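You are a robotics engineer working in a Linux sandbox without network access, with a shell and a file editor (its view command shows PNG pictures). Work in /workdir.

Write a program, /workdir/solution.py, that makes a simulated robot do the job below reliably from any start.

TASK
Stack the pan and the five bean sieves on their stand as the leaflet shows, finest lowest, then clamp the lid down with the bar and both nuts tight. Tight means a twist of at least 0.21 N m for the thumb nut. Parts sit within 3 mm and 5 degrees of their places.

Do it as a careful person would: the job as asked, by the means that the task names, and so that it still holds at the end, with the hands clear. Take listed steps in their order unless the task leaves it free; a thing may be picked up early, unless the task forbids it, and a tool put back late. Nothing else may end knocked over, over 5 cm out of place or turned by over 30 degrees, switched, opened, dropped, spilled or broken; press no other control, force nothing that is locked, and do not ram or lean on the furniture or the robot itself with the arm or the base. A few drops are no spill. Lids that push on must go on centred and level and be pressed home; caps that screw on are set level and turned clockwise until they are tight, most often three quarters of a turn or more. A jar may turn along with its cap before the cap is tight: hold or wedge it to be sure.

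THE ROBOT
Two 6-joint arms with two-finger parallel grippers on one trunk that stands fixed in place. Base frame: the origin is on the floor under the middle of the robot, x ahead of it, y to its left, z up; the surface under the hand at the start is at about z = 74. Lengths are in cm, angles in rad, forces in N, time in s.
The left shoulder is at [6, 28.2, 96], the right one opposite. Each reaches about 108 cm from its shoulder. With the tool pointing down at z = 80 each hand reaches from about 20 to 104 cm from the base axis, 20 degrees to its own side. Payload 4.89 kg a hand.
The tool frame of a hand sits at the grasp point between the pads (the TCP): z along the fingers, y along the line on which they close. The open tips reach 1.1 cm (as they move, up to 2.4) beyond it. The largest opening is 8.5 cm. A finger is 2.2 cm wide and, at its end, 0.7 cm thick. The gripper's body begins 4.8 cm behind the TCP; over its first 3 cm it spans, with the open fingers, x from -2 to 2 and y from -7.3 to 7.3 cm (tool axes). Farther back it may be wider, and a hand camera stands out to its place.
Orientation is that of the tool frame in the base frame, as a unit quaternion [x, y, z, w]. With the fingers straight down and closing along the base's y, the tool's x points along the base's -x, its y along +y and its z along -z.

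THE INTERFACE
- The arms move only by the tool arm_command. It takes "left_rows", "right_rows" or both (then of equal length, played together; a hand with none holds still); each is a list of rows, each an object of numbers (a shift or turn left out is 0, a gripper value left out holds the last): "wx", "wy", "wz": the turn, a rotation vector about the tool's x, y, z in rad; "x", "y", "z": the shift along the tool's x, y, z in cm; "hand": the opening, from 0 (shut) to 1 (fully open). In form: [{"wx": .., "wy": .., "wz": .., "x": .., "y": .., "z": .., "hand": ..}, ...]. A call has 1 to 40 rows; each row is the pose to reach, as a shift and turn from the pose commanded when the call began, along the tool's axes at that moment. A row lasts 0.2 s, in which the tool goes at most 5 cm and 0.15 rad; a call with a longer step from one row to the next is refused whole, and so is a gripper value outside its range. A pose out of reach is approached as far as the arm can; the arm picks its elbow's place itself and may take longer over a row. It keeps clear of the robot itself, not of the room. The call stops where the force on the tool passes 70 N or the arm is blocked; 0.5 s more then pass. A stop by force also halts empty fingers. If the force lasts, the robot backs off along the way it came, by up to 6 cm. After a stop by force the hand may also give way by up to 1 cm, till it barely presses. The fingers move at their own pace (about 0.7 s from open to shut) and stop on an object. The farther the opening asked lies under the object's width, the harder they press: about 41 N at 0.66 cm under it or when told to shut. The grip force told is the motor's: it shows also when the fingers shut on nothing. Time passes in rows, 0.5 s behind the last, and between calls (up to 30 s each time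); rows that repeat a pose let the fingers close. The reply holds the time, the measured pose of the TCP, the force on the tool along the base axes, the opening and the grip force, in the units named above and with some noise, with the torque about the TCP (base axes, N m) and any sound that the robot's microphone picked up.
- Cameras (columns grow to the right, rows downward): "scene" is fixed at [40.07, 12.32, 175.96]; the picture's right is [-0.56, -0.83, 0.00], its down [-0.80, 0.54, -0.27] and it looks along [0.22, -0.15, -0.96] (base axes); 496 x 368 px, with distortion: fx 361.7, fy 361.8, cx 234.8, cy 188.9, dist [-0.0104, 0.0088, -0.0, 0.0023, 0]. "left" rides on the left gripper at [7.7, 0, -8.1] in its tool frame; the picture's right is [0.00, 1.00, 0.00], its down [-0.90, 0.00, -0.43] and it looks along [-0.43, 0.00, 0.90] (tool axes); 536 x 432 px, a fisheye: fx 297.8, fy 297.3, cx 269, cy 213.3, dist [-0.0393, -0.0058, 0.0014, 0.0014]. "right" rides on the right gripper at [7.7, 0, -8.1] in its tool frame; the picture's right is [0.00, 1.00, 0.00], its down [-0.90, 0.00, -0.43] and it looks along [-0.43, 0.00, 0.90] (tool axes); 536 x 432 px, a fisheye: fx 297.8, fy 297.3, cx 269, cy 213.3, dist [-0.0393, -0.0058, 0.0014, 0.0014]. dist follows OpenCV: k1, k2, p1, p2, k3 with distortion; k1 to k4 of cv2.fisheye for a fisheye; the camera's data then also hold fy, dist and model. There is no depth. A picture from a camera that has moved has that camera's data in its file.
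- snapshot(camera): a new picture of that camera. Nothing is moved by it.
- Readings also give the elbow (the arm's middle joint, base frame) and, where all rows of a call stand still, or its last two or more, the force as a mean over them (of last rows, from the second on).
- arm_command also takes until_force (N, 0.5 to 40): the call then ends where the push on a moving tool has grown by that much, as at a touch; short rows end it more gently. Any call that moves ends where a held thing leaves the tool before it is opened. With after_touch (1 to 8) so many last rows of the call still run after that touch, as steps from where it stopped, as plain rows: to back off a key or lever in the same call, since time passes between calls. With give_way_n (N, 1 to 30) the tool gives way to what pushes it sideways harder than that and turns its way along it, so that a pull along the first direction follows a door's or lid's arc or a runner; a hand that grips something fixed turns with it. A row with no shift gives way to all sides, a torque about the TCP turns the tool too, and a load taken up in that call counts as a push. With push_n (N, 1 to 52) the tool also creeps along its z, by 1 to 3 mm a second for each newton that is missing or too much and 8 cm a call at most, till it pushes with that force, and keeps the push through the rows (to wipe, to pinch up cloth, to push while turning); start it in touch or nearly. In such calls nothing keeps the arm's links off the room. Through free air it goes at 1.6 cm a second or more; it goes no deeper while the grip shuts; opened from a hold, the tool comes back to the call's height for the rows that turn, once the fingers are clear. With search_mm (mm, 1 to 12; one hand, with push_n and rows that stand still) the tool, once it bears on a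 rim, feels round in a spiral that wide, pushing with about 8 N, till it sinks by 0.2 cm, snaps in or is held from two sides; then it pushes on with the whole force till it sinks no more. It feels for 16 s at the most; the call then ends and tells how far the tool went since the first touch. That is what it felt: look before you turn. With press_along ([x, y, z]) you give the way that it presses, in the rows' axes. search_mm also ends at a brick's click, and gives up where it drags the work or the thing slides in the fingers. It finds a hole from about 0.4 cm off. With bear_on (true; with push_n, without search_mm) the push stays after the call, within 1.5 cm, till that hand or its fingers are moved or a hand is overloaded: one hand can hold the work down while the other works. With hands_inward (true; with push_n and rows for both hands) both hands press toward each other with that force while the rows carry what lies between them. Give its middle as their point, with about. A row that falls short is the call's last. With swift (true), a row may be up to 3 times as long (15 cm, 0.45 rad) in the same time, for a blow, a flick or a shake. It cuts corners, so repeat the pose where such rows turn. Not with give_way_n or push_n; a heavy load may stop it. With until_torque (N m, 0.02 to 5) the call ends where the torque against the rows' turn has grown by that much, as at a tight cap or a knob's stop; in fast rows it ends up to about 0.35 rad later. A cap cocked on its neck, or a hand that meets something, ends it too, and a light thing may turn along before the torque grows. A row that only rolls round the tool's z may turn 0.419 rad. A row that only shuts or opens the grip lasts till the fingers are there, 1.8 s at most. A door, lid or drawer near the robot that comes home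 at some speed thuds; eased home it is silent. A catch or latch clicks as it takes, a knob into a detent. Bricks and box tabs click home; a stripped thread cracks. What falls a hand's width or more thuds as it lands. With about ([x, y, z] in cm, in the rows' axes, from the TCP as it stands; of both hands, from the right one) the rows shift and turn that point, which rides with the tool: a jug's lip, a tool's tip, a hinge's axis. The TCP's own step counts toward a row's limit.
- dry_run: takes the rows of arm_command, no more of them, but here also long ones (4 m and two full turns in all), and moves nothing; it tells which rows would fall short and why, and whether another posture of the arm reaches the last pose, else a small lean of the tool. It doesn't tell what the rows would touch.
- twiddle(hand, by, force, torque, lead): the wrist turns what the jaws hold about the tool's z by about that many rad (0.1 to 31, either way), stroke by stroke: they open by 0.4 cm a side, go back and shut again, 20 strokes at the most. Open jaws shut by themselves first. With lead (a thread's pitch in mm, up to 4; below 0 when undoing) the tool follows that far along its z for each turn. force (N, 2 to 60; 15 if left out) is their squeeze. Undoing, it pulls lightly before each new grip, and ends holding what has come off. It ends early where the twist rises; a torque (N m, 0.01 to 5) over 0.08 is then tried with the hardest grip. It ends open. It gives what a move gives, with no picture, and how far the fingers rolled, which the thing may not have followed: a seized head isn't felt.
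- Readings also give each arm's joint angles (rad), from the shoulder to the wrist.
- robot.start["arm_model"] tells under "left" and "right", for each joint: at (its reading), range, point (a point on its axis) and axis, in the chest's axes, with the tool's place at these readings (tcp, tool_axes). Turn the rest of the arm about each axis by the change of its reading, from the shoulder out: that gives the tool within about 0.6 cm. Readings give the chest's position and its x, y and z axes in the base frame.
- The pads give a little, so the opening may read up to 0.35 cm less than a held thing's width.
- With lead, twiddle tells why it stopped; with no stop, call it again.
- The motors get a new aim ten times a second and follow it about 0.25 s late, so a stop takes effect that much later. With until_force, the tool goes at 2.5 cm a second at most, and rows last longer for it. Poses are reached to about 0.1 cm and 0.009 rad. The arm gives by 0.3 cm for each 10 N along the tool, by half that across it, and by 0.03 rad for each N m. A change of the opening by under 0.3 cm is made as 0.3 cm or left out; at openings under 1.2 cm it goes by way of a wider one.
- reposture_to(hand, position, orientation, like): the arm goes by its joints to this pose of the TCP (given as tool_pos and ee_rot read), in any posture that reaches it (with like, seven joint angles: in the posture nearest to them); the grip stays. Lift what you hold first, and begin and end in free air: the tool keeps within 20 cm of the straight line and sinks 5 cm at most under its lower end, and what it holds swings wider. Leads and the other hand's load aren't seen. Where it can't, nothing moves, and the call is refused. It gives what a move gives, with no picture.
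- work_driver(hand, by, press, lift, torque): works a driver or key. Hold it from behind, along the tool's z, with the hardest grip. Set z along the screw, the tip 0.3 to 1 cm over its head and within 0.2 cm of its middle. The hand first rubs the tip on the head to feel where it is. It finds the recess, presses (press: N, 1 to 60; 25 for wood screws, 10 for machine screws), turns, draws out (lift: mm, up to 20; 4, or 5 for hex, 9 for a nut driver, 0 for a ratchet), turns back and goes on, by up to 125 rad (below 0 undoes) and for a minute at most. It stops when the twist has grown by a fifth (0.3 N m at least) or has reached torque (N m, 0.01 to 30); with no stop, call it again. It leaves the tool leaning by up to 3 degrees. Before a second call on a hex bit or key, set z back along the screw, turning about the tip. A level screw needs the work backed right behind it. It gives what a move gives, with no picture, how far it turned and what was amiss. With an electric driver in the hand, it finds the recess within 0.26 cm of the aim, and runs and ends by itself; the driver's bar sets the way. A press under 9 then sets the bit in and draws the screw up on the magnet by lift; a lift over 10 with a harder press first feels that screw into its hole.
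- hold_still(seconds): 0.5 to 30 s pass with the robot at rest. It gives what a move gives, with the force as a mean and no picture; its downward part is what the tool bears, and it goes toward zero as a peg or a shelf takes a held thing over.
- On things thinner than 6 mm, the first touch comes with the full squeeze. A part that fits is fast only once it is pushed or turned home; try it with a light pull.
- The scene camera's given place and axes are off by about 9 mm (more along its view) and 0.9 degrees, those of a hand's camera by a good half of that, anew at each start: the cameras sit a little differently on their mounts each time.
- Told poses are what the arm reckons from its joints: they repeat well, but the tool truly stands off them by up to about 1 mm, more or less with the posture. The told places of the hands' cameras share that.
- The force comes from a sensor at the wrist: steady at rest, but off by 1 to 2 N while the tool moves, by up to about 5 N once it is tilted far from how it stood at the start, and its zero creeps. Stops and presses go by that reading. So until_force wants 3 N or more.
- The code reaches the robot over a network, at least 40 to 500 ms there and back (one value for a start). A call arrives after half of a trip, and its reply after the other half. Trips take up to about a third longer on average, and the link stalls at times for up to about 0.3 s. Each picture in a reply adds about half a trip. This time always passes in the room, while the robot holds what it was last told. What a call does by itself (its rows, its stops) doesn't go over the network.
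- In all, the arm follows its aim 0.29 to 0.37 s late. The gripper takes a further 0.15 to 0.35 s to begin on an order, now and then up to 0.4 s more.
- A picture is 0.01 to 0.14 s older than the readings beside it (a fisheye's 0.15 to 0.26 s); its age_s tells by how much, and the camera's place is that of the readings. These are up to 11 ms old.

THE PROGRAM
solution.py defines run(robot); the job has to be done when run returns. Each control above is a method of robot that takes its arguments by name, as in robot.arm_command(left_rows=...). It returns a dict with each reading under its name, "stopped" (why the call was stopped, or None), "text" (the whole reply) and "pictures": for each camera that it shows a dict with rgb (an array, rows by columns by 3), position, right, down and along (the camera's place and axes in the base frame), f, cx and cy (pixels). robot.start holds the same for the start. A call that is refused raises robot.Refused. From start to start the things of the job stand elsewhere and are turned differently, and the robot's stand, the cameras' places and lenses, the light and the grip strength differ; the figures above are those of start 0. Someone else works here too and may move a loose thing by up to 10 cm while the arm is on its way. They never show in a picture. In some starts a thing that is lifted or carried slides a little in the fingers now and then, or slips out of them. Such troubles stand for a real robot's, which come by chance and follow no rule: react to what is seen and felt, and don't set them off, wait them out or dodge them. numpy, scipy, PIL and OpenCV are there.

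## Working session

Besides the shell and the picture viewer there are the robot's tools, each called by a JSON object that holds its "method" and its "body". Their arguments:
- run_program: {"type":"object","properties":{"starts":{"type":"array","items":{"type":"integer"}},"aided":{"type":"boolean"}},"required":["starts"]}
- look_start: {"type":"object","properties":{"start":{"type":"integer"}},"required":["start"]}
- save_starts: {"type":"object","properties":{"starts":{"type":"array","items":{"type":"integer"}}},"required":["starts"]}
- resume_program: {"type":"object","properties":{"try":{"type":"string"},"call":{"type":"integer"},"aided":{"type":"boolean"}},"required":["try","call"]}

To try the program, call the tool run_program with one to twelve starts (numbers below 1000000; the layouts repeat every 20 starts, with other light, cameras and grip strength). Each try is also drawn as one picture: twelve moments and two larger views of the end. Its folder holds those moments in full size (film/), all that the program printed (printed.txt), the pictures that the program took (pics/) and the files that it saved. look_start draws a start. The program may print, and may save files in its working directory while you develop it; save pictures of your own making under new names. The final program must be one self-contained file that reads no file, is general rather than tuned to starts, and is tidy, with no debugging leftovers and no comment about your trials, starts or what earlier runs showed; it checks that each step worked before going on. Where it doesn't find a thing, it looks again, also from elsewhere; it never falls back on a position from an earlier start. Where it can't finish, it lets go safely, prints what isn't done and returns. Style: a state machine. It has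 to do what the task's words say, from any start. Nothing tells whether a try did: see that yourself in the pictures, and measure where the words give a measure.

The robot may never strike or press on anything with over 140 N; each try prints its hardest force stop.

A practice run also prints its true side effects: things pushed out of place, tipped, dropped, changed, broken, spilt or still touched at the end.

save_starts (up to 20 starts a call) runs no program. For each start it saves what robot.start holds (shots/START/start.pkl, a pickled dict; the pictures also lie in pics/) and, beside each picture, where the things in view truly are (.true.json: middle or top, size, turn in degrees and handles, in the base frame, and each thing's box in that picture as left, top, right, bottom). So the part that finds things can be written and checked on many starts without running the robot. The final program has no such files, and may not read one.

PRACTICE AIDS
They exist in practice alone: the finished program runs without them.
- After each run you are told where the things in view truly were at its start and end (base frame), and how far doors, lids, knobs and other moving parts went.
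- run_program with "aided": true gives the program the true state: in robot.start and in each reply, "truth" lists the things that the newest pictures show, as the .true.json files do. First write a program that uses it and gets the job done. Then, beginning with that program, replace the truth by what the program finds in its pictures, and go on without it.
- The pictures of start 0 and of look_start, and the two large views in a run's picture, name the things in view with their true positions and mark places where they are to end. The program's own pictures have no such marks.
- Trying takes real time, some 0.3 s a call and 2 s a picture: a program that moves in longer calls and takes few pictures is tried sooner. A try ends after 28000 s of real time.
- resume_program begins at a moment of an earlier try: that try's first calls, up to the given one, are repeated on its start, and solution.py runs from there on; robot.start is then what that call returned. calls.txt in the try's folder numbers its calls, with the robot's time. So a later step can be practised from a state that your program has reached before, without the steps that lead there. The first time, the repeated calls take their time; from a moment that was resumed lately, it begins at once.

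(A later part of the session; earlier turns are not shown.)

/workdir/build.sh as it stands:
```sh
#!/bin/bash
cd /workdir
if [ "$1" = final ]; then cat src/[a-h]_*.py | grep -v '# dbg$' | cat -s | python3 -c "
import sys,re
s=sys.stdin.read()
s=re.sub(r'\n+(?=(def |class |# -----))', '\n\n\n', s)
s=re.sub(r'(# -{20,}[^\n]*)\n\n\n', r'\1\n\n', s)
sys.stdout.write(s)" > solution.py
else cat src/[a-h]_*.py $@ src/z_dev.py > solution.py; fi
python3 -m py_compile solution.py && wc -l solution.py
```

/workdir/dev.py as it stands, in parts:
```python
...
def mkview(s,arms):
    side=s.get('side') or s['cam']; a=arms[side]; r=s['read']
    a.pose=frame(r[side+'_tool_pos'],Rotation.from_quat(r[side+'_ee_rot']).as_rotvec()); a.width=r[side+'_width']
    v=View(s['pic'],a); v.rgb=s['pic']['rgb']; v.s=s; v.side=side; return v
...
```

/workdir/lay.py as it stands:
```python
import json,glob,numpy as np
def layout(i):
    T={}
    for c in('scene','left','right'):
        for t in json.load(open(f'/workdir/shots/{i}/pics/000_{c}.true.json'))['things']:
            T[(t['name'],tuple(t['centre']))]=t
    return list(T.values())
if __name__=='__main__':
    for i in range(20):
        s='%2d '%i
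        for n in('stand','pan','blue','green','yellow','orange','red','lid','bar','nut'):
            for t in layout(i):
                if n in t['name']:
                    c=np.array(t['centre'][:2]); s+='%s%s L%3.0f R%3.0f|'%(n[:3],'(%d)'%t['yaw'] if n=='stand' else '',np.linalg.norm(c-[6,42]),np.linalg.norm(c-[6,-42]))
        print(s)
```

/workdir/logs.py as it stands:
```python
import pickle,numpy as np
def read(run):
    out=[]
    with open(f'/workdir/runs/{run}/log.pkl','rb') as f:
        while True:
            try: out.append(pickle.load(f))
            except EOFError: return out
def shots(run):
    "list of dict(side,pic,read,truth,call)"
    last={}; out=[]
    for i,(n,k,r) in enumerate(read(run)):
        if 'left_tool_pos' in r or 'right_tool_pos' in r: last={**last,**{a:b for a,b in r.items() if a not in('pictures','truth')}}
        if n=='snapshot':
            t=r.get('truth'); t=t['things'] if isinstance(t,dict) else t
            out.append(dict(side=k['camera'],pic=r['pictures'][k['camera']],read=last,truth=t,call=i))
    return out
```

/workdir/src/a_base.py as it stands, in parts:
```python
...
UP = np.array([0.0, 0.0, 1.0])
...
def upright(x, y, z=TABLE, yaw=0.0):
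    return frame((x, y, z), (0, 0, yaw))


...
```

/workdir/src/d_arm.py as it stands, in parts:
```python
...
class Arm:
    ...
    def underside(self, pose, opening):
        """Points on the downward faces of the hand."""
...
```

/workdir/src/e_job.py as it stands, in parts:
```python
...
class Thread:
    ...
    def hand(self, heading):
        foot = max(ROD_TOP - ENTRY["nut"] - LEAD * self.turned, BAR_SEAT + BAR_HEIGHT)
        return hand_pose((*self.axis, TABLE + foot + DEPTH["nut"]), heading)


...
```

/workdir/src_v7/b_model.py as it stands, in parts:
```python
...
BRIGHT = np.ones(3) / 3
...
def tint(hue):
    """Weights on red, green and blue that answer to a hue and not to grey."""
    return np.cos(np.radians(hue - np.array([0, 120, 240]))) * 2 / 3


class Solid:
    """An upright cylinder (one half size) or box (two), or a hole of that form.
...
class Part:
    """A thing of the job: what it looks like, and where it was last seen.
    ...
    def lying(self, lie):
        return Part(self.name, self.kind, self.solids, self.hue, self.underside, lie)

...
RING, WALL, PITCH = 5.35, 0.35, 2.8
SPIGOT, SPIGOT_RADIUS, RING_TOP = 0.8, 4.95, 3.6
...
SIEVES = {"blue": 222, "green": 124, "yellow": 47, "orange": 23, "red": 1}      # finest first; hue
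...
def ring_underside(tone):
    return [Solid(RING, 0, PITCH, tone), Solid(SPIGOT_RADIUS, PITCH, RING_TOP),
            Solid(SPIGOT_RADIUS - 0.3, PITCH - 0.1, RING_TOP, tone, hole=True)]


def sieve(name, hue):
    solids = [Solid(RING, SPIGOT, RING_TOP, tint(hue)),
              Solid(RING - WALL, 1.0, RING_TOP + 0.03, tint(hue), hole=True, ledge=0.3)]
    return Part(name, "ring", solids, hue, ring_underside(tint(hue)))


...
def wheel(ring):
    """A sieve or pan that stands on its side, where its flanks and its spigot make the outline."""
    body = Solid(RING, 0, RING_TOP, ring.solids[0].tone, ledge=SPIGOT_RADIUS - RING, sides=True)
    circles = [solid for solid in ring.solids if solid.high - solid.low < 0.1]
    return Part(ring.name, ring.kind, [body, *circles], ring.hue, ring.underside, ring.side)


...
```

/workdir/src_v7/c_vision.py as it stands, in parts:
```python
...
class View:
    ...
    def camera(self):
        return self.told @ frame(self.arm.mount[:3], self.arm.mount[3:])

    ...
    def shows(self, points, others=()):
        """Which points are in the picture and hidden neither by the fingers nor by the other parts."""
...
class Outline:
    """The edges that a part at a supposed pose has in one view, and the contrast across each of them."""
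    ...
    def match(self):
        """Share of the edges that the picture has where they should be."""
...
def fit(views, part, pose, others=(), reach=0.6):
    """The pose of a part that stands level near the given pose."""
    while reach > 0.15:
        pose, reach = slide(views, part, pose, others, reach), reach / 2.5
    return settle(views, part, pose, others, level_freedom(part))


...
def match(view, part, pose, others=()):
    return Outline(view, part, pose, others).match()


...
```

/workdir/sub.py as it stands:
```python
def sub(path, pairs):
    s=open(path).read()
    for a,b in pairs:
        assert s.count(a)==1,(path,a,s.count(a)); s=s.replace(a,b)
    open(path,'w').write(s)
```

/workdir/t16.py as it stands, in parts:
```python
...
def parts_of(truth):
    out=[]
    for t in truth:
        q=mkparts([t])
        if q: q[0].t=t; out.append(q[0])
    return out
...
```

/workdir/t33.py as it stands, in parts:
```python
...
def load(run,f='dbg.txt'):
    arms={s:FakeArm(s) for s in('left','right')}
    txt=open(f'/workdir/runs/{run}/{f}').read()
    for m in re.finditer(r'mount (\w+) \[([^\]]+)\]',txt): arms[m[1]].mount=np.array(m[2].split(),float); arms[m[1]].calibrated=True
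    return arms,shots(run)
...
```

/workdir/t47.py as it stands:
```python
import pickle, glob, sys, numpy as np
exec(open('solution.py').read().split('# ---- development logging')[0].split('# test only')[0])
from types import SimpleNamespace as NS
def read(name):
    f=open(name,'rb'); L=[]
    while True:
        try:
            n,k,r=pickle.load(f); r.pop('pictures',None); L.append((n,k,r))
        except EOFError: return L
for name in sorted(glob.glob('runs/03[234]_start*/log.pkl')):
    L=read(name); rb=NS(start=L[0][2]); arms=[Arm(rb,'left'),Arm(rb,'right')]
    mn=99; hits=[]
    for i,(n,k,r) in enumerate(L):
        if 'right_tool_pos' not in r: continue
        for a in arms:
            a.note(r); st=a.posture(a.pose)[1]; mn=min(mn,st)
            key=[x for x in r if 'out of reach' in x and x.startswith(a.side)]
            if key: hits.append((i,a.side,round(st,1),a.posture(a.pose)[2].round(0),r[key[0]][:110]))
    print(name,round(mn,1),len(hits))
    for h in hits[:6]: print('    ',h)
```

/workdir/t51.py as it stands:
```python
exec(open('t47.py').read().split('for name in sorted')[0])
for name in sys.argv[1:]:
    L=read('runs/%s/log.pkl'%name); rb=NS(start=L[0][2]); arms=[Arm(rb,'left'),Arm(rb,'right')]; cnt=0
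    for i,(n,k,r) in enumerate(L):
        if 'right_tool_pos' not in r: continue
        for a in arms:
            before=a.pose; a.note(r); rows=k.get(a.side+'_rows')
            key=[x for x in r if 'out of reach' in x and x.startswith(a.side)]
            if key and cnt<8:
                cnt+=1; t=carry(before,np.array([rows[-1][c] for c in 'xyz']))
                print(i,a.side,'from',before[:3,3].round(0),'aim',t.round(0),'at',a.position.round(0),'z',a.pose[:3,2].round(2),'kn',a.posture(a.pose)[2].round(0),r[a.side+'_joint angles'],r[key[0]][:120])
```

```bash
cd /workdir; cat t33.py | head -20; cat > t53.py <<'E'
from t33 import *
from t16 import parts_of
import sys,gc
from multiprocessing import Pool
KS=(0,.1,.2,.3)
def work(run):
    arms,S=load(run,'dbg.txt'); out=[]; seen={}
    for s in S:
        if s['side']=='scene' or not s['truth'] or s['call']<36: continue
        P=parts_of(s['truth'])
        for p in P:
            if p.kind!='ring' or p.hue is None: continue
            c=np.array(p.t['centre']); tl=p.t['tilt']
            if c[2]>76.2 or 4<tl<176: continue
            v=mkview(s,arms); d=np.linalg.norm(c-v.camera[:3,3])
            O=[q for q in P if q is not p and q.t['tilt']<5 and q.t['centre'][2]<95]
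            if v.arm.width<1.9 or d>(45 if tl>90 else 24) or v.hand[2,3]<84 or not v.shows(c[None]+UP,O)[0]: continue
            l=seen.setdefault((p.name,tl//90,round(c[0]),round(c[1])),[])
            if len(l)>=(4 if tl>90 else 2) or any(np.linalg.norm(v.hand[:3,3]-e)<6 for e in l): continue
            l.append(v.hand[:3,3]); base=upright(*c[:2])
            line=Outline(v,p,fit([v],p,base,O,1.2),O)
            if line.share<0.5: continue
            up=line.match(); dn=[]
            for k in KS:
                p.underside=ring_underside(tint(p.hue)-k*BRIGHT); w=p.lying(p.over); dn.append(match(v,w,fit([v],w,base,O,1.2),O))
            out.append((p.name,tl>90,d<24,up,*dn))
    del S; gc.collect(); return out
if __name__=='__main__':
    runs=[r.split('/')[1] for r in sorted(glob.glob('runs/03[3-6]_start*'))]
    R=[x for run in runs for x in work(run)]; pickle.dump(R,open('r53.pkl','wb'))
    for name in SIEVES:
        for inv in (False,True):
            for near in (True,False):
                A=np.array([r[3:] for r in R if r[:3]==(name,inv,near)])
                if len(A): print(name,'inverted' if inv else 'upright','near' if near else 'far',len(A),'min',A.min(0).round(2),'max',A.max(0).round(2),'margin',((A[:,1:]-A[:,:1])*(1 if inv else -1)).min(0).round(2))
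E
time python3 t53.py
```

```text
from dev import *
import re
def load(run,f='dbg.txt'):
    arms={s:FakeArm(s) for s in('left','right')}
    txt=open(f'/workdir/runs/{run}/{f}').read()
    for m in re.finditer(r'mount (\w+) \[([^\]]+)\]',txt): arms[m[1]].mount=np.array(m[2].split(),float); arms[m[1]].calibrated=True
    return arms,shots(run)
if __name__=='__main__':
    arms,S=load('032_start76'); S=[s for s in S if s['call']>168]
    print([(s['call'],s['side'],np.round(s['read'][s['side']+'_tool_pos'])) for s in S[:14]])
    V=[mkview(s,arms) for s in S[:8]]
    ims=[]
    for v in V[:6]:
        c=v.project(np.array([47.8,5,77.]))[::1].astype(int); x0=int(np.clip(c[0]-125,0,536-250)); y0=int(np.clip(c[1]-125,0,432-250))
        ims.append(cv2.resize(v.rgb[y0:y0+250,x0:x0+250,::-1].copy(),None,fx=2,fy=2,interpolation=cv2.INTER_CUBIC))
    cv2.imwrite('v/a.png',np.vstack([np.hstack(ims[:3]),np.hstack(ims[3:])]))
blue upright near 28 min [0.78 0.16 0.15 0.16 0.16] max [1.   0.3  0.38 0.37 0.38] margin [0.54 0.4  0.41 0.4 ]
blue inverted near 9 min [0.18 0.6  0.76 0.87 0.86] max [0.28 0.81 0.97 0.98 0.98] margin [0.34 0.51 0.66 0.68]
blue inverted far 9 min [0.3  0.66 0.9  0.94 0.96] max [0.44 0.94 1.   1.   1.  ] margin [0.35 0.52 0.54 0.55]
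green upright near 29 min [0.56 0.15 0.14 0.14 0.16] max [0.98 0.27 0.48 0.46 0.46] margin [0.3  0.08 0.11 0.11]
green inverted near 8 min [0.18 0.46 0.72 0.9  0.93] max [0.26 0.7  0.89 0.97 0.98] margin [0.27 0.5  0.67 0.7 ]
green inverted far 9 min [0.23 0.82 0.9  0.97 0.97] max [0.64 1.   1.   1.   1.  ] margin [0.36 0.36 0.36 0.35]
yellow upright near 8 min [0.96 0.19 0.18 0.18 0.17] max [1.   0.25 0.3  0.34 0.33] margin [0.72 0.67 0.63 0.64]
yellow inverted near 3 min [0.26 0.95 0.95 0.94 0.92] max [0.28 0.98 0.98 0.97 0.98] margin [0.69 0.69 0.67 0.64]
yellow inverted far 3 min [0.25 0.98 0.99 0.99 0.97] max [0.42 1.   1.   1.   0.98] margin [0.58 0.58 0.58 0.56]
orange upright near 2 min [0.97 0.22 0.26 0.28 0.28] max [0.98 0.28 0.28 0.28 0.31] margin [0.7  0.7  0.69 0.66]
red upright near 14 min [0.94 0.18 0.18 0.17 0.16] max [1.   0.32 0.33 0.33 0.38] margin [0.66 0.64 0.64 0.6 ]
red inverted near 1 min [0.24 0.83 0.89 0.87 0.87] max [0.24 0.83 0.89 0.87 0.87] margin [0.58 0.65 0.63 0.63]
red inverted far 1 min [0.23 0.97 0.99 0.99 1.  ] max [0.23 0.97 0.99 0.99 1.  ] margin [0.74 0.76 0.76 0.77]
real	0m50.949s
user	0m49.727s
sys	0m1.082s
```

```bash
cd /workdir; python3 - <<'E'
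import re,glob,numpy as np
from collections import defaultdict
D=defaultdict(list)
for f in glob.glob('runs/032_start*/dbg.txt')+glob.glob('runs/03[3-6]_start*/dbg.txt'):
    t=open(f).read(); nom='032' in f
    t=t[t.index('== approach'):]
    for m in re.finditer(r'seated (\w+) \([^)]*\) ([\d.]+)',t): D['seated',m[1]].append(float(m[2]))
    for m in re.finditer(r'mark (\w+) \([^)]*\) ([\d.]+)',t): D['mark',m[1]].append(float(m[2]))
    for m in re.finditer(r'in hand (\w+) \([^)]*\) ([\d.]+) \| loose \([^)]*\) ([\d.]+)',t): D['hand',m[1]].append(max(float(m[2]),float(m[3])))
    if nom:
        for m in re.finditer(r'find (\w+) ([\d.]+) \(',t): D['find',m[1]].append(float(m[2]))
for k in sorted(D): print(k,len(D[k]),np.sort(D[k])[:6].round(2),'med %.2f'%np.median(D[k]))
E
```

```text
('find', 'bar') 14 [0.82 0.92 0.92 0.93 0.93 0.94] med 0.94
('find', 'blue') 18 [0.66 0.72 0.75 0.76 0.77 0.78] med 0.81
('find', 'green') 16 [0.62 0.66 0.66 0.67 0.7  0.71] med 0.71
('find', 'lid') 15 [0.86 0.93 0.93 0.94 0.94 0.94] med 0.95
('find', 'orange') 12 [0.84 0.87 0.88 0.88 0.88 0.89] med 0.89
('find', 'pan') 14 [0.54 0.66 0.69 0.7  0.71 0.72] med 0.76
('find', 'red') 48 [0.51 0.53 0.53 0.53 0.6  0.63] med 0.66
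('find', 'yellow') 14 [0.76 0.86 0.88 0.88 0.89 0.89] med 0.89
('hand', 'bar') 33 [0.87 0.89 0.89 0.92 0.92 0.94] med 0.98
('hand', 'blue') 85 [0.79 0.81 0.85 0.85 0.87 0.88] med 0.96
('hand', 'green') 70 [0.64 0.67 0.68 0.71 0.71 0.73] med 0.92
('hand', 'lid') 35 [0.81 0.84 0.86 0.86 0.87 0.89] med 0.95
('hand', 'orange') 42 [0.91 0.92 0.93 0.93 0.93 0.93] med 0.96
('hand', 'pan') 96 [0.75 0.76 0.77 0.77 0.79 0.8 ] med 0.87
('hand', 'red') 40 [0.86 0.87 0.88 0.89 0.9  0.9 ] med 0.94
('hand', 'yellow') 48 [0.94 0.94 0.95 0.96 0.96 0.96] med 0.99
('mark', 'blue') 23 [0.56 0.58 0.58 0.6  0.64 0.64] med 0.67
('mark', 'green') 16 [0.62 0.76 0.76 0.79 0.82 0.83] med 0.89
('mark', 'lid') 11 [0.89 0.9  0.9  0.91 0.91 0.93] med 0.93
('mark', 'orange') 13 [0.83 0.83 0.84 0.85 0.85 0.86] med 0.87
('mark', 'pan') 28 [0.77 0.77 0.78 0.79 0.8  0.8 ] med 0.83
('mark', 'red') 11 [0.89 0.9  0.92 0.95 0.97 0.98] med 0.98
('mark', 'rod') 22 [0.71 0.77 0.77 0.77 0.81 0.81] med 0.90
('mark', 'yellow') 14 [0.94 0.95 0.97 0.98 0.98 0.99] med 1.00
('seated', 'bar') 12 [0.06 0.9  0.92 0.92 0.92 0.93] med 0.93
('seated', 'blue') 28 [0.69 0.7  0.71 0.71 0.71 0.71] med 0.74
('seated', 'green') 24 [0.   0.76 0.77 0.79 0.81 0.92] med 0.93
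('seated', 'lid') 11 [0.81 0.82 0.82 0.82 0.84 0.85] med 0.85
('seated', 'orange') 14 [0.84 0.84 0.85 0.85 0.85 0.86] med 0.86
('seated', 'pan') 30 [0.67 0.73 0.73 0.74 0.74 0.74] med 0.76
('seated', 'red') 13 [0.82 0.82 0.82 0.82 0.83 0.83] med 0.84
('seated', 'yellow') 16 [0.95 0.95 0.96 0.97 0.97 0.97] med 0.98
```

```bash
cd /workdir; cat replay.py; cat mock.py | head -30
```

```text
# feed logged replies to the program (valid only while it makes the same kinds of calls)
import sys,types,numpy as np,time
from logs import read
L=read(sys.argv[1])
class Refused(Exception): pass
class End(BaseException): pass
class R:
    start=L[0][2]; n=0; clock=0; Refused=Refused
    def __getattr__(s,name):
        def f(**k):
            i=s.n+1
            while i<len(L) and not(L[i][0]==name and (name!='snapshot' or L[i][1]==k)): i+=1
            if i>=len(L): raise End
            s.n=i; s.clock=L[i][2].get('clock',s.clock); return L[i][2]
        return f
import glob
g={}
for f in sorted(glob.glob('/workdir/src/[a-h]_*.py')): exec(compile(open(f).read(),f,'exec'),g)
try: g['run'](R())
except End: print('end of log')
import sys
from dev import *
import lay
class Mock:
    class Refused(Exception): pass
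    def __init__(s,i):
        s.start=pickle.load(open(f'shots/{i}/start.pkl','rb')); s.clock=0; s.n=0; s.arms={a:Arm(s,a) for a in('left','right')}; s.w={'left':8.5,'right':8.5}; s.J=None; s.tw=0
    def reply(s,stopped=None):
        r={'stopped':stopped}; s.n+=1
        for k,a in s.arms.items():
            r[k+'_tool_pos']=a.pose[:3,3]; r[k+'_ee_rot']=Rotation.from_matrix(a.pose[:3,:3]).as_quat(); r[k+'_width']=s.w[k]
            r[k+'_wrist_force']=[0,0,0]; r[k+'_torque']=[0,0,s.tw]; r[k+'_joint angles']=[0]*6+[a.sign*a.roll_at(a.pose)]
        return r
    def hold_still(s,seconds): s.clock+=seconds+.6; return s.reply()
    def arm_command(s,**k):
        stop=None; J=s.J; t0=s.tw; s.tw=0
        for side,a in s.arms.items():
            rows=k.get(side+'_rows')
            if not rows: continue
            assert len(rows)<=40,len(rows); p0=a.pose; prev=np.eye(4)
            for r in rows:
                st=frame([r[x] for x in'xyz'],[r['w'+x] for x in'xyz']); d=inverse(prev)@st; prev=st; w=Rotation.from_matrix(d[:3,:3]).as_rotvec()
                assert np.linalg.norm(d[:3,3])<=5 and (np.linalg.norm(w)<=.15 or (np.linalg.norm(w[:2])<1e-3 and abs(w[2])<.419)),(d,w)
                if 'hand' in r: assert 0<=r['hand']<=1; s.w[side]=max(r['hand']*8.5,GIRTH[J.part.kind])
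                th=J.threads.get(J.part)
                if th and len(rows)==5 and rows[-1]['z']==-0.55: continue
                if th and len(rows)==2 and rows[-1]['z']==0.4: continue
                a.pose=p0@st; s.clock+=.2
                if abs(a.roll_at(a.pose))>2.96: print('ROLL',a.roll_at(a.pose))
                if a.posture(a.pose)[1]>81.2: print('STRETCH',a.posture(a.pose)[1])
```

```bash
cd /workdir; python3 - <<'E'
from sub import sub
sub('src/b_model.py',[
("""    solids = [Solid(RING, SPIGOT, RING_TOP, tint(hue)),
              Solid(RING - WALL, 1.0, RING_TOP + 0.03, tint(hue), hole=True, ledge=0.3)]
    return Part(name, "ring", solids, hue, ring_underside(tint(hue)))
""","""    tone = tint(hue) - 0.1 * BRIGHT         # in the shade there is little left of a dark colour but its darkness
    solids = [Solid(RING, SPIGOT, RING_TOP, tone), Solid(RING - WALL, 1.0, RING_TOP + 0.03, tone, hole=True, ledge=0.3)]
    return Part(name, "ring", solids, hue, ring_underside(tone - 0.1 * BRIGHT))
"""),
("ring.solids[0].tone, ledge=","ring.underside[0].tone, ledge="),
])
E
mkdir -p rp; time (for s in 68 69 70 71 72 73 74 75 77 78 79; do echo $s; done | xargs -P2 -I{} sh -c 'OMP_NUM_THREADS=1 python3 replay.py 032_start{} > rp/{}.txt 2>&1'); tail -qn1 rp/*.txt | cut -c1-60
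```

```text
Done: pan, sieves and lid are stacked, and the bar is clampe
Done: pan, sieves and lid are stacked, and the bar is clampe
Done: pan, sieves and lid are stacked, and the bar is clampe
Done: pan, sieves and lid are stacked, and the bar is clampe
Not done: the green is not in place; the yellow is not in pl
Done: pan, sieves and lid are stacked, and the bar is clampe
Done: pan, sieves and lid are stacked, and the bar is clampe
Done: pan, sieves and lid are stacked, and the bar is clampe
Done: pan, sieves and lid are stacked, and the bar is clampe
Done: pan, sieves and lid are stacked, and the bar is clampe
Done: pan, sieves and lid are stacked, and the bar is clampe
real	3m49.943s
user	7m18.397s
sys	0m2.006s
```

```bash
cd /workdir; cat > t54.py <<'E'
import re,glob,numpy as np
from collections import defaultdict
D=defaultdict(list)
pat=re.compile(r'(find|seated|mark|in hand) (\w+) (?:([\d.]+) )?\(([-\d.]+) ([-\d.]+) ([-\d.]+) t ([-\d.]+) ([-\d.]+) y [-\d.]+\)(?: ([\d.]+))?')
for s in (68,69,70,71,73,74,75,77,78,79):
    A,B=[[m for m in pat.finditer(t[t.index('== approach'):]) if m[2] in('blue','green','yellow','orange','red')] for t in (open(f'runs/032_start{s}/dbg.txt').read(),open(f'rp/{s}.txt').read())]
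    if [m.group(1,2) for m in A]!=[m.group(1,2) for m in B]: print(s,'differs',len(A),len(B)); continue
    for a,b in zip(A,B):
        D[a[1],a[2]].append([float(a[3] or a[9]),float(b[3] or b[9]),np.hypot(float(a[4])-float(b[4]),float(a[5])-float(b[5])),abs(float(a[6])-float(b[6]))])
for k in sorted(D):
    A=np.array(D[k]); print(k,len(A),'min %.2f -> %.2f  med %.2f -> %.2f  shift max %.2f z %.2f'%(*A.min(0)[:2],*np.median(A,0)[:2],*A.max(0)[2:]))
E
python3 t54.py; grep -v "propped" rp/72.txt | grep -n "green" | head -30 | cut -c1-170; echo; grep -v propped runs/032_start72/dbg.txt | grep -n green | head -24 | cut -c1-170
```

```text
('find', 'blue') 12 min 0.66 -> 0.73  med 0.81 -> 0.86  shift max 0.03 z 0.00
('find', 'green') 12 min 0.66 -> 0.77  med 0.71 -> 0.81  shift max 0.02 z 0.00
('find', 'orange') 10 min 0.84 -> 0.83  med 0.90 -> 0.89  shift max 0.01 z 0.00
('find', 'red') 10 min 0.86 -> 0.86  med 0.89 -> 0.88  shift max 0.01 z 0.00
('find', 'yellow') 12 min 0.76 -> 0.80  med 0.90 -> 0.89  shift max 0.01 z 0.00
('in hand', 'blue') 30 min 0.74 -> 0.77  med 0.92 -> 0.95  shift max 0.02 z 0.01
('in hand', 'green') 30 min 0.27 -> 0.27  med 0.89 -> 0.90  shift max 0.03 z 0.02
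('in hand', 'orange') 30 min 0.36 -> 0.41  med 0.95 -> 0.94  shift max 0.02 z 0.01
('in hand', 'red') 30 min 0.35 -> 0.32  med 0.92 -> 0.92  shift max 0.15 z 0.03
('in hand', 'yellow') 30 min 0.94 -> 0.93  med 0.97 -> 0.97  shift max 0.02 z 0.01
('mark', 'blue') 10 min 0.58 -> 0.83  med 0.68 -> 0.96  shift max 0.06 z 0.00
('mark', 'green') 10 min 0.76 -> 0.95  med 0.89 -> 0.99  shift max 0.02 z 0.00
('mark', 'orange') 10 min 0.83 -> 0.81  med 0.87 -> 0.88  shift max 0.02 z 0.00
('mark', 'red') 10 min 0.89 -> 0.92  med 0.98 -> 0.98  shift max 0.01 z 0.00
('mark', 'yellow') 10 min 0.95 -> 0.93  med 1.00 -> 0.98  shift max 0.04 z 0.00
('seated', 'blue') 10 min 0.70 -> 0.83  med 0.77 -> 0.89  shift max 0.06 z 0.06
('seated', 'green') 10 min 0.76 -> 0.90  med 0.93 -> 0.94  shift max 0.03 z 0.03
('seated', 'orange') 10 min 0.84 -> 0.84  med 0.86 -> 0.87  shift max 0.01 z 0.02
('seated', 'red') 10 min 0.82 -> 0.82  med 0.84 -> 0.85  shift max 0.01 z 0.02
('seated', 'yellow') 10 min 0.96 -> 0.93  med 0.98 -> 0.95  shift max 0.02 z 0.05
5:      find green 0.77 (53.26 -43.61 74.00 t 0.0 0.0 y 0.0)
10:      mount left [ 0.2359  0.2785 -0.0853 -0.0036 -0.0028 -0.0018] ['stand', 'blue', 'green', 'yellow', 'orange', 'red', 'bar'] (46.52 -21.38 74.00 t 0.0 0.0 y 168.6)
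15:      find green 0.40 None
16:      find green 0.89 (52.72 -43.42 74.00 t 0.0 0.0 y 0.0)
24:      mount right [-0.1543  0.2203  0.0542 -0.0034 -0.0024 -0.0026] ['stand', 'blue', 'green', 'yellow', 'orange', 'red', 'bar'] (46.31 -21.39 74.00 t 0.0 0.0 y 168.5)
86:      find green 0.75 (53.26 -43.44 74.00 t 0.0 0.0 y 0.0)
88:== take green right t 204.2 call 111
90:== lift green right t 210.6 call 114
91:      in hand green (0.05 -5.15 3.75 t -0.1 0.1 y 150.2) 0.86 | loose (0.02 -5.19 3.79 t 0.3 -0.1 y 150.2) 0.82 
92:== sight green right t 213.7 call 117
93:green: the right arm stopped: stopped in row 13 (right hand): the held thing left the tool; the commanded pose is now the measured one
94:== recover green right t 216.9 call 118
95:== locate green right t 219.7 call 120
97:      seated green (0.45 -0.28 -0.00 t -0.1 -0.1 y -0.0) 0.02027027027027027
98:      on stack green (1.45 1.14 0.03 t -0.4 -0.5 y 0.0) 0.1276595744680851
99:      find green 0.69 (52.86 -39.20 74.00 t 0.0 0.0 y 0.0)
100:== approach green right t 226.3 call 126
101:green: the right arm stopped: it is blocked short of its aim
102:== recover green right t 230.8 call 127
103:green: the right arm stopped: it is blocked short of its aim
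104:== recover green right t 237.7 call 131
105:green: the right arm stopped: it is blocked short of its aim
106:== recover green right t 246.4 call 136
107:green: the right arm stopped: it is blocked short of its aim
108:== recover green right t 253.1 call 142
109:== locate green right t 263.6 call 148
110:green: the right arm stopped: it is blocked short of its aim
111:== recover green right t 267.4 call 149
112:== locate green right t 270.5 call 152
113:green: the right arm stopped: it is blocked short of its aim

5:      find green 0.71 (53.29 -43.64 74.00 t 0.0 0.0 y 0.0)
10:      mount left [ 0.239   0.2805 -0.0667 -0.0033 -0.0029 -0.0018] ['stand', 'blue', 'green', 'yellow', 'orange', 'red', 'bar'] (46.51 -21.38 74.00 t 0.0 0.0 y 168.6)
15:      find green 0.40 None
16:      find green 0.86 (52.76 -43.43 74.00 t 0.0 0.0 y 0.0)
24:      mount right [-0.1558  0.2253  0.0623 -0.0032 -0.0024 -0.0024] ['stand', 'blue', 'green', 'yellow', 'orange', 'red', 'bar'] (46.31 -21.39 74.00 t 0.0 0.0 y 168.5)
89:      find green 0.66 (53.26 -43.44 74.00 t 0.0 0.0 y 0.0)
91:== take green right t 204.2 call 111
93:== lift green right t 210.6 call 114
94:      in hand green (0.04 -5.15 3.75 t -0.1 0.1 y 150.2) 0.78 | loose (0.03 -5.18 3.79 t 0.1 -0.1 y 150.2) 0.77 
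95:== sight green right t 213.7 call 117
97:green: the right arm stopped: stopped in row 13 (right hand): the held thing left the tool; the commanded pose is now the measured one
98:== recover green right t 216.9 call 118
99:== locate green right t 219.7 call 120
101:      seated green (-0.32 -0.49 0.01 t 0.0 0.1 y 0.0) 0.0
102:      on stack green (-0.85 0.03 -0.00 t -0.1 -0.0 y 0.0) 0.0
103:      find green 0.62 (52.88 -39.21 74.00 t 0.0 0.0 y 0.0)
104:== approach green right t 226.3 call 126
105:      find green 0.76 (52.86 -39.22 74.00 t 0.0 0.0 y 0.0)
107:== take green right t 231.9 call 129
109:== lift green right t 239.3 call 132
110:      in hand green (0.04 5.08 3.78 t -0.4 -0.1 y 135.1) 0.65 | loose (0.02 5.13 3.83 t -0.2 -0.4 y 135.1) 0.68 
111:== sight green right t 242.7 call 135
112:      in hand green (0.04 5.07 3.78 t -0.4 -0.1 y 135.1) 0.82 | loose (0.00 5.11 3.81 t 0.2 -0.3 y 135.1) 0.83 
115:== lower green right t 247.5 call 138
```

```bash
cd /workdir; ./build.sh src/t_flip.py; rm -rf src_v7; cp -r src src_v7
```

```text
1868 solution.py
```

{"method": "run_program", "body": {"starts": [1103,1109,1118,1110], "aided": true}}

```text
start 1103: the program ran to its end; ended at 2206 s after 894 calls; force stops 0; side effects: none; picture: runs/037_start1103/film.png
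truly, at the start (base frame, cm): sieve stand middle [64.8, -6.4, 85.1], turned -88.0 degrees; silver catch pan middle [77.5, -23.5, 75.8], turned 90.0 degrees; blue sieve middle [63.2, 24.9, 75.8], turned -155.0 degrees; green sieve middle [60.3, -39.4, 75.8], turned -105.0 degrees; yellow sieve middle [77.5, 20.0, 75.8], turned -90.0 degrees; orange sieve middle [78.5, 6.5, 75.8], turned -90.0 degrees; red sieve middle [58.7, 10.9, 75.8], turned -89.0 degrees; sieve lid middle [78.5, -9.5, 75.7], turned 90.0 degrees; black clamp bar middle [47.8, -5.6, 74.6], turned -53.0 degrees; thumb nut middle [59.6, -21.5, 74.8], turned -17.0 degrees; thumb nut middle [64.7, -28.6, 74.8], turned -173.0 degrees; cork stopper middle [67.3, 35.0, 75.1], turned 90.0 degrees; cork stopper middle [74.1, 35.0, 75.1], turned 90.0 degrees; cork stopper middle [67.3, 41.8, 75.1], turned 90.0 degrees; cork stopper middle [60.5, 35.0, 75.1], turned 90.0 degrees; cork stopper middle [74.1, 41.8, 75.1], turned 90.0 degrees
truly, at the end (base frame, cm): sieve stand middle [64.8, -6.4, 85.1], turned -88.0 degrees; silver catch pan middle [64.8, -6.4, 77.8], turned -21.0 degrees; blue sieve middle [64.8, -6.3, 80.6], turned 178.0 degrees; green sieve middle [65.9, 26.5, 79.4], turned 179.0 degrees; yellow sieve middle [77.5, 20.0, 75.8], turned -90.0 degrees; orange sieve middle [78.5, 6.5, 75.8], turned -90.0 degrees; red sieve middle [58.7, 10.9, 75.8], turned -89.0 degrees; sieve lid middle [78.5, -9.5, 75.7], turned 90.0 degrees; black clamp bar middle [47.8, -5.6, 74.6], turned -53.0 degrees; thumb nut middle [59.6, -21.5, 74.8], turned -17.0 degrees; thumb nut middle [64.7, -28.6, 74.8], turned -173.0 degrees; cork stopper middle [60.5, 41.8, 75.1], turned 90.0 degrees; cork stopper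 middle [60.5, 35.0, 75.1], turned 90.0 degrees; cork stopper middle [67.3, 41.8, 75.1], turned 90.0 degrees; cork stopper middle [67.3, 35.0, 75.1], turned 90.0 degrees
TRUTH pan [([69.1, -21.6, 79.3], 90)] [ 68.3 -22.3  79.4] 90
TRUTH pan [([77.6, -23.0, 75.8], 180)] [ 77.5 -23.4  75.8] 180
INVERTED pan
pan: the fingers did not close on it
pan: the right arm stopped: stopped in row 1 (right hand): the held thing left the tool; the commanded pose is
TRUTH pan [([67.9, -21.0, 79.4], 90)] [ 68.3 -22.3  79.4] 90
TRUTH pan [([77.8, -23.5, 75.8], 0)] [ 77.5 -23.4  75.8] 0
TRUTH green [([62.8, 25.9, 79.3], 90)] [63.6 25.1 79.4] 90
green: the fingers did not close on it
green: the left arm stopped: stopped in row 5 (left hand): the held thing left the tool; the commanded pose is
INVERTED green
green: it does not stay where it is seen
green: it does not stay where it is seen
green: it does not stay where it is seen
green: it does not stay where it is seen
green: it does not stay where it is seen
green: it does not stay where it is seen
Not done: the green is not in place; the yellow is not in place; the orange is not in place; the red is not in
calls 894 real 2488 cpu 497.8

start 1109: the program ran to its end; ended at 747 s after 343 calls; force stops 0; side effects: none; picture: runs/037_start1109/film.png
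truly, at the start (base frame, cm): sieve stand middle [69.5, -5.0, 85.1], turned -90.0 degrees; silver catch pan middle [82.3, -22.8, 75.8], turned 90.0 degrees; blue sieve middle [45.6, 12.9, 75.8], turned 57.0 degrees; green sieve middle [71.9, -37.7, 75.8], turned -179.0 degrees; yellow sieve middle [76.9, 22.0, 75.8], turned -34.0 degrees; orange sieve middle [83.5, 6.5, 75.8], turned -90.0 degrees; red sieve middle [61.7, 12.7, 75.8], turned -97.0 degrees; sieve lid middle [83.5, -9.5, 75.7], turned 90.0 degrees; black clamp bar middle [50.9, -5.5, 74.6], turned 89.0 degrees; thumb nut middle [71.0, -18.6, 74.8], turned 172.0 degrees; thumb nut middle [58.5, -7.4, 74.8], turned -22.0 degrees; cork stopper middle [65.5, 41.8, 75.1], turned 90.0 degrees; cork stopper middle [72.3, 41.8, 75.1], turned 90.0 degrees; cork stopper middle [65.5, 35.0, 75.1], turned 90.0 degrees; cork stopper middle [72.3, 35.0, 75.1], turned 90.0 degrees; cork stopper middle [79.1, 41.8, 75.1], turned 90.0 degrees
truly, at the end (base frame, cm): sieve stand middle [69.5, -5.0, 85.1], turned -90.0 degrees; silver catch pan middle [69.5, -5.1, 77.8], turned 95.0 degrees; blue sieve middle [69.5, -5.0, 80.6], turned 42.0 degrees; green sieve middle [69.4, -5.1, 83.4], turned 46.0 degrees; yellow sieve middle [69.4, -5.1, 86.2], turned -62.0 degrees; orange sieve middle [83.5, 6.5, 75.8], turned -90.0 degrees; red sieve middle [61.7, 12.7, 75.8], turned -97.0 degrees; sieve lid middle [83.5, -9.5, 75.7], turned 90.0 degrees; black clamp bar middle [50.9, -5.5, 74.6], turned 89.0 degrees; thumb nut middle [71.0, -18.6, 74.8], turned 172.0 degrees; thumb nut middle [58.5, -7.4, 74.8], turned -22.0 degrees; cork stopper middle [65.5, 41.8, 75.1], turned 90.0 degrees; cork stopper middle [65.5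, 35.0, 75.1], turned 90.0 degrees
TRUTH pan [([61.3, -22.6, 79.3], 90)] [ 61.1 -21.6  79.4] 90
TRUTH pan [([61.5, -22.1, 75.8], 180)] [ 61.5 -21.6  75.8] 180
INVERTED pan
TRUTH pan [([61.3, -21.7, 79.4], 90)] [ 61.2 -22.1  79.4] 90
TRUTH pan [([82.2, -22.7, 75.8], 0)] [ 82.1 -22.6  75.8] 0
green: the right arm stopped: stopped in row 3 (right hand): the held thing left the tool; the commanded pose
green: the right arm stopped: it is blocked short of its aim
TRUTH green [([46.1, 13.0, 79.4], 90)] [45.9 13.3 79.4] 90
TRUTH green [([45.8, 12.6, 75.8], 180)] [45.7 13.  75.8] 180
INVERTED green
TRUTH green [([45.4, 12.9, 79.4], 90)] [45.5 12.6 79.4] 90
TRUTH green [([45.7, 12.6, 75.8], 0)] [45.7 13.  75.8] 0
TRUTH yellow [([45.2, 12.9, 79.4], 90)] [45.5 12.6 79.4] 90
TRUTH yellow [([46.0, 13.1, 75.8], 180)] [45.7 13.  75.8] 180
INVERTED yellow
TRUTH yellow [([45.7, 12.6, 79.4], 90)] [45.6 12.8 79.4] 90
TRUTH yellow [([77.4, 22.1, 75.8], 0)] [77.  22.  75.8] 0
Not done: the orange is not in place; the red is not in place; the lid is not in place; the bar is not in plac
calls 343 real 885 cpu 86.4

start 1118: the program ran to its end; ended at 890 s after 386 calls; force stops 0; side effects: none; picture: runs/037_start1118/film.png
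truly, at the start (base frame, cm): sieve stand middle [58.4, -8.3, 85.1], turned -93.0 degrees; silver catch pan middle [72.4, -35.1, 75.8], turned 82.0 degrees; blue sieve middle [54.4, 15.8, 75.8], turned 84.0 degrees; green sieve middle [40.4, -40.6, 75.8], turned 19.0 degrees; yellow sieve middle [71.5, 17.4, 75.8], turned -76.0 degrees; orange sieve middle [73.0, 0.2, 75.8], turned -90.0 degrees; red sieve middle [36.1, -4.2, 75.8], turned 11.0 degrees; sieve lid middle [72.7, -17.8, 75.7], turned 90.0 degrees; black clamp bar middle [48.0, -12.0, 74.6], turned -90.0 degrees; thumb nut middle [57.5, -22.4, 74.8], turned 42.0 degrees; thumb nut middle [40.6, -20.0, 74.8], turned 84.0 degrees; cork stopper middle [55.5, 30.0, 75.1], turned 90.0 degrees; cork stopper middle [62.3, 30.0, 75.1], turned 90.0 degrees; cork stopper middle [69.1, 30.0, 75.1], turned 90.0 degrees; cork stopper middle [55.5, 36.8, 75.1], turned 90.0 degrees; cork stopper middle [62.3, 36.8, 75.1], turned 90.0 degrees
truly, at the end (base frame, cm): sieve stand middle [58.4, -8.3, 85.1], turned -93.0 degrees; silver catch pan middle [58.4, -8.3, 77.8], turned 116.0 degrees; blue sieve middle [58.3, -8.3, 80.6], turned -53.0 degrees; green sieve middle [55.0, 15.0, 79.4], turned -82.0 degrees; yellow sieve middle [71.5, 17.4, 75.8], turned -76.0 degrees; orange sieve middle [73.0, 0.2, 75.8], turned -90.0 degrees; red sieve middle [36.1, -4.2, 75.8], turned 11.0 degrees; sieve lid middle [72.7, -17.8, 75.7], turned 90.0 degrees; black clamp bar middle [48.0, -12.0, 74.6], turned -90.0 degrees; thumb nut middle [57.5, -22.4, 74.8], turned 42.0 degrees; thumb nut middle [40.6, -20.0, 74.8], turned 84.0 degrees; cork stopper middle [55.5, 36.8, 75.1], turned 90.0 degrees; cork stopper middle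 [55.5, 30.0, 75.1], turned 90.0 degrees; oak display block middle [59.5, 60.2, 75.6], turned -90.0 degrees; cork stopper middle [62.3, 36.8, 75.1], turned 90.0 degrees; cork stopper middle [62.3, 30.0, 75.1], turned 90.0 degrees
TRUTH pan [([45.1, 6.1, 79.4], 90)] [45.3  6.2 79.4] 90
TRUTH pan [([45.3, 5.3, 75.8], 180)] [45.3  5.8 75.8] 180
INVERTED pan
TRUTH pan [([49.0, 5.4, 79.4], 90)] [45.2  5.1 79.4] 90
TRUTH pan [([72.5, -35.0, 75.8], 0)] [ 72.2 -34.9  75.8] 0
TRUTH blue [([55.2, 19.9, 75.8], 0)] [54.7 16.2 79.4] 90
TRUTH blue [([54.5, 16.2, 79.4], 90)] [54.7 16.2 79.4] 90
TRUTH blue [([54.8, 15.8, 75.8], 180)] [54.5 15.9 75.8] 180
INVERTED blue
TRUTH blue [([54.2, 15.0, 79.4], 90)] [54.3 15.5 79.4] 90
TRUTH blue [([54.7, 15.7, 75.8], 0)] [54.5 15.9 75.8] 0
TRUTH green [([55.0, 15.9, 79.3], 90)] [54.5 16.3 79.4] 90
green: the fingers did not close on it
green: the green is nowhere to be seen
green: the green is nowhere to be seen
Not done: the green is not in place; the yellow is not in place; the orange is not in place; the red is not in
calls 386 real 1031 cpu 140.3

start 1110: the program ran to its end; ended at 511 s after 236 calls; force stops 0; side effects: none; picture: runs/037_start1110/film.png
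truly, at the start (base frame, cm): sieve stand middle [60.6, -10.6, 85.1], turned 0.0 degrees; silver catch pan middle [72.6, -40.1, 75.8], turned 91.0 degrees; blue sieve middle [64.0, 6.6, 75.8], turned -101.0 degrees; green sieve middle [55.8, -42.8, 75.8], turned -65.0 degrees; yellow sieve middle [84.2, 14.4, 75.8], turned -89.0 degrees; orange sieve middle [77.9, -0.1, 75.8], turned -91.0 degrees; red sieve middle [42.5, 7.3, 75.8], turned 55.0 degrees; sieve lid middle [77.8, -18.3, 75.7], turned 84.0 degrees; black clamp bar middle [56.5, -27.2, 74.6], turned 179.0 degrees; thumb nut middle [43.7, -5.9, 74.8], turned -26.0 degrees; thumb nut middle [43.3, -13.6, 74.8], turned -59.0 degrees; cork stopper middle [67.3, 31.8, 75.1], turned 90.0 degrees; cork stopper middle [74.1, 31.8, 75.1], turned 90.0 degrees; cork stopper middle [67.3, 25.0, 75.1], turned 90.0 degrees; cork stopper middle [74.1, 25.0, 75.1], turned 90.0 degrees; black loupe middle [80.5, 36.0, 76.0], turned 90.0 degrees
truly, at the end (base frame, cm): sieve stand middle [60.6, -10.6, 85.1], turned 0.0 degrees; silver catch pan middle [60.6, -10.6, 77.8], turned 105.0 degrees; blue sieve middle [60.5, -10.6, 80.6], turned -112.0 degrees; green sieve middle [60.5, -10.7, 83.4], turned -47.0 degrees; yellow sieve middle [84.2, 14.4, 75.8], turned -89.0 degrees; orange sieve middle [77.9, -0.1, 75.8], turned -91.0 degrees; red sieve middle [42.5, 7.3, 75.8], turned 55.0 degrees; sieve lid middle [77.8, -18.3, 75.7], turned 84.0 degrees; black clamp bar middle [56.5, -27.2, 74.6], turned 179.0 degrees; thumb nut middle [43.7, -5.9, 74.8], turned -26.0 degrees; thumb nut middle [43.3, -13.6, 74.8], turned -59.0 degrees; cork stopper middle [60.5, 31.8, 75.1], turned 90.0 degrees; oak display block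 middle [64.5, 55.2, 75.6], turned -90.0 degrees; cork stopper middle [60.5, 25.0, 75.1], turned 90.0 degrees
SKIP pan
pan: the arm met something on the way down
TRUTH blue [([63.5, 10.7, 79.4], 90)] [63.6 11.  79.4] 90
TRUTH blue [] [63.2 10.8 75.8] 180
INVERTED blue
TRUTH blue [([62.9, 10.9, 79.4], 90)] [63.1 11.  79.4] 90
TRUTH blue [([63.1, 10.7, 75.8], 0)] [63.2 10.8 75.8] 0
TRUTH green [([63.3, 11.1, 79.4], 90)] [63.4 11.2 79.4] 90
TRUTH green [([62.8, 10.9, 75.8], 180)] [63.2 10.8 75.8] 180
INVERTED green
TRUTH green [([63.0, 10.7, 79.4], 90)] [63.3 11.  79.3] 90
TRUTH green [([63.3, 10.7, 75.8], 0)] [63.2 10.8 75.8] 0
Not done: the yellow is not in place; the orange is not in place; the red is not in place; the lid is not in p
calls 236 real 635 cpu 66.4
```

```bash
cd /workdir; grep -v "propped" runs/037_start1103/dbg.txt | grep -n "green: the left arm stopped" -m1 -B6 -A36 | cut -c1-170; echo; grep -v "propped" runs/037_start1118/dbg.txt | grep -n "green: the fingers" -m1 -B8 -A14 | cut -c1-170; echo;  grep -v "propped" runs/037_start1109/dbg.txt | grep -n "blocked short" -m1 -B10 -A6 | cut -c1-170; python3 t51.py 037_start1109
```

```text
160-      find green 0.64 (64.01 27.60 79.35 t -34.3 -45.9 y -126.7)
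161-      grasp left (61.31 32.02 79.80 t -29.7 -39.8 y -126.7) cost 9.6 moved 0.23 gap 9.65 _turn2 (62.96 30.51 79.53 t 28.3 -4.6 y 170.7)
162-== take green left t 552.4 call 219
163-      grip 0.27 [-0.36  2.41  2.1 ] (61.37 31.98 79.79 t -29.7 -39.8 y -127.1)
164-== _turn2 green left t 562.9 call 222
165-   [223 t=564.7 stopped in row 5 (left hand): the held thing left the tool; the commanded pose is now the ]
166:green: the left arm stopped: stopped in row 5 (left hand): the held thing left the tool; the commanded pose is now the measured one
167-== recover green left t 564.7 call 223
168-== locate green left t 570.5 call 226
169-        rolled (70.17 20.53 74.00 t 0.0 0.0 y -125.7) (62.64 25.86 74.00 t 0.0 -0.0 y -126.9) 1.00 0.25
170-      find green 0.40 None
171-        rolled (65.95 25.12 74.00 t 0.0 0.0 y -118.2) (62.64 25.86 74.00 t 0.0 -0.0 y -126.9) 1.00 0.27
172-      find green 0.40 None
173-        rolled (70.70 22.03 74.00 t 0.0 0.0 y -130.4) (62.64 25.86 74.00 t 0.0 -0.0 y -126.9) 1.00 0.29
174-      find green 0.40 None
175-        rolled (69.24 20.40 74.00 t 0.0 0.0 y -122.5) (62.64 25.86 74.00 t 0.0 -0.0 y -126.9) 1.00 0.31
176-      find green 0.40 None
177-        rolled (65.84 25.78 74.00 t 0.0 0.0 y -120.7) (62.64 25.86 74.00 t 0.0 -0.0 y -126.9) 1.00 0.51
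178-      find green 0.64 (65.85 28.01 79.52 t 14.0 -15.0 y -178.2)
179-== approach green right t 605.9 call 242
180-INVERTED green
181-      find green 0.40 None
182-      find green 0.40 None
183-      find green 0.40 None
184-      find green 0.40 None
185-      find green 0.40 None
186-      find green 0.77 (66.28 29.09 78.43 t 11.6 -12.0 y -178.8)
187-      find green 0.40 None
188-      find green 0.40 None
189-      find green 0.40 None
190-      find green 0.40 None
191-      find green 0.40 None
192-      find green 0.75 (65.83 28.02 79.55 t 14.0 -14.7 y -178.2)
193-      find green 0.40 None
194-      find green 0.40 None
195-      find green 0.40 None
196-      find green 0.40 None
197-      find green 0.40 None
198-      find green 0.78 (65.84 28.03 79.55 t 13.8 -14.6 y -178.2)
199-      find green 0.40 None
200-      find green 0.40 None
201-      find green 0.40 None
202-      find green 0.40 None

165-      laid (49.28 13.90 79.88 t 0.4 49.9 y 91.4) (49.32 13.93 79.80 t 0.0 49.6 y 90.0) 0.51 [-0.5 -0.4  1.5]
166-TRUTH green [([55.0, 15.9, 79.3], 90)] [54.5 16.3 79.4] 90
167-== approach green right t 604.4 call 250
168-        rolled (54.85 15.69 74.00 t 0.0 0.0 y -88.7) (54.49 15.86 74.00 t 0.0 -0.0 y -90.0) 0.86 0.74
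169-      find green 0.74 (54.79 17.89 79.35 t 1.3 -57.3 y -88.7)
170-      grasp left (59.55 19.93 79.80 t 1.2 -49.6 y -88.7) cost 7.5 moved 0.26 gap 4.44 _turn2 (54.05 11.06 79.53 t 28.6 -0.0 y 180.0)
171-== take green left t 616.5 call 254
172-      grip 0.0 [ 0.48 -1.8   0.09] (59.54 19.91 79.82 t 1.1 -49.7 y -88.3)
173:green: the fingers did not close on it
174-== recover green left t 624.9 call 257
175-== locate green left t 630.5 call 260
176-        rolled (65.40 15.05 74.00 t 0.0 0.0 y -92.1) (54.85 15.69 74.00 t 0.0 -0.0 y -88.7) 1.00 0.29
177-      find green 0.40 None
178-        rolled (64.41 16.20 74.00 t 0.0 0.0 y -96.6) (54.85 15.69 74.00 t 0.0 -0.0 y -88.7) 0.92 0.19
179-      find green 0.40 None
180-        rolled (47.10 14.14 74.00 t 0.0 0.0 y -92.5) (54.85 15.69 74.00 t 0.0 -0.0 y -88.7) 0.53 0.13
181-      find green 0.40 None
182-        rolled (60.21 14.37 74.00 t 0.0 0.0 y -94.4) (54.85 15.69 74.00 t 0.0 -0.0 y -88.7) 0.70 0.22
183-      find green 0.40 None
184-        rolled (58.27 16.72 74.00 t 0.0 0.0 y -83.1) (54.85 15.69 74.00 t 0.0 -0.0 y -88.7) 1.00 0.16
185-      find green 0.40 None
186-        rolled (53.53 14.51 74.00 t 0.0 0.0 y -92.5) (54.85 15.69 74.00 t 0.0 -0.0 y -88.7) 0.20 0.60
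187-      find green 0.40 None

109-== recover green right t 313.6 call 151
110-== locate green right t 318.3 call 154
111-      find green 0.90 (72.07 -37.70 74.00 t 0.0 0.0 y 0.0)
112-== approach green right t 321.6 call 157
113-      find green 0.87 (72.19 -37.69 74.00 t 0.0 0.0 y 0.0)
114-      grasp right (69.22 -41.94 78.13 t 24.8 -14.3 y 150.0) cost 12.5 moved 0.12 gap 15.29 _turn2 (41.39 16.51 79.80 t 43.0 24.8 y 30.0)
115-== take green right t 328.8 call 160
116-      grip 0.55 [-0.4  -1.32 -0.09] (69.27 -41.92 78.07 t 24.7 -14.4 y 150.5)
117-== _turn2 green right t 337.6 call 163
118-      laid (41.46 16.45 81.03 t 43.1 24.6 y 29.7) (41.39 16.51 79.80 t 43.0 24.8 y 30.0) 0.55 [ 1.8 -1.6  0.8]
119:green: the right arm stopped: it is blocked short of its aim
120-== recover green right t 356.9 call 170
121-== locate green right t 361.2 call 173
122-        rolled (43.57 19.25 74.00 t 0.0 0.0 y -146.5) (45.65 12.99 74.00 t 0.0 -0.0 y -150.0) 1.00 0.20
123-      find green 0.73 (50.88 16.09 74.00 t 0.0 0.0 y 0.0)
124-== approach green left t 373.2 call 178
125-      find green 0.89 (50.88 16.12 74.00 t 0.0 0.0 y 0.0)
168 right from [41. 17. 82.] aim [41. 17. 79.] at [41. 16. 81.] z [ 0.75  0.43 -0.5 ] kn [31. -6. 85.] [0.962, 0.901, 0.0, 1.967, 3.869, 1.951, -2.909] row 6 (row 6: the arm would meet the robot's body; short by 0.4 cm and 0.0 rad)
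170 right from [41. 16. 81.] aim [39. 15. 83.] at [41. 16. 81.] z [ 0.75  0.44 -0.5 ] kn [31. -6. 85.] [0.958, 0.895, 0.0, 1.974, 3.876, 1.943, -2.916] row 2 (row 2: the arm would meet the robot's body; short by 0.6 cm and 0.0 rad)
```

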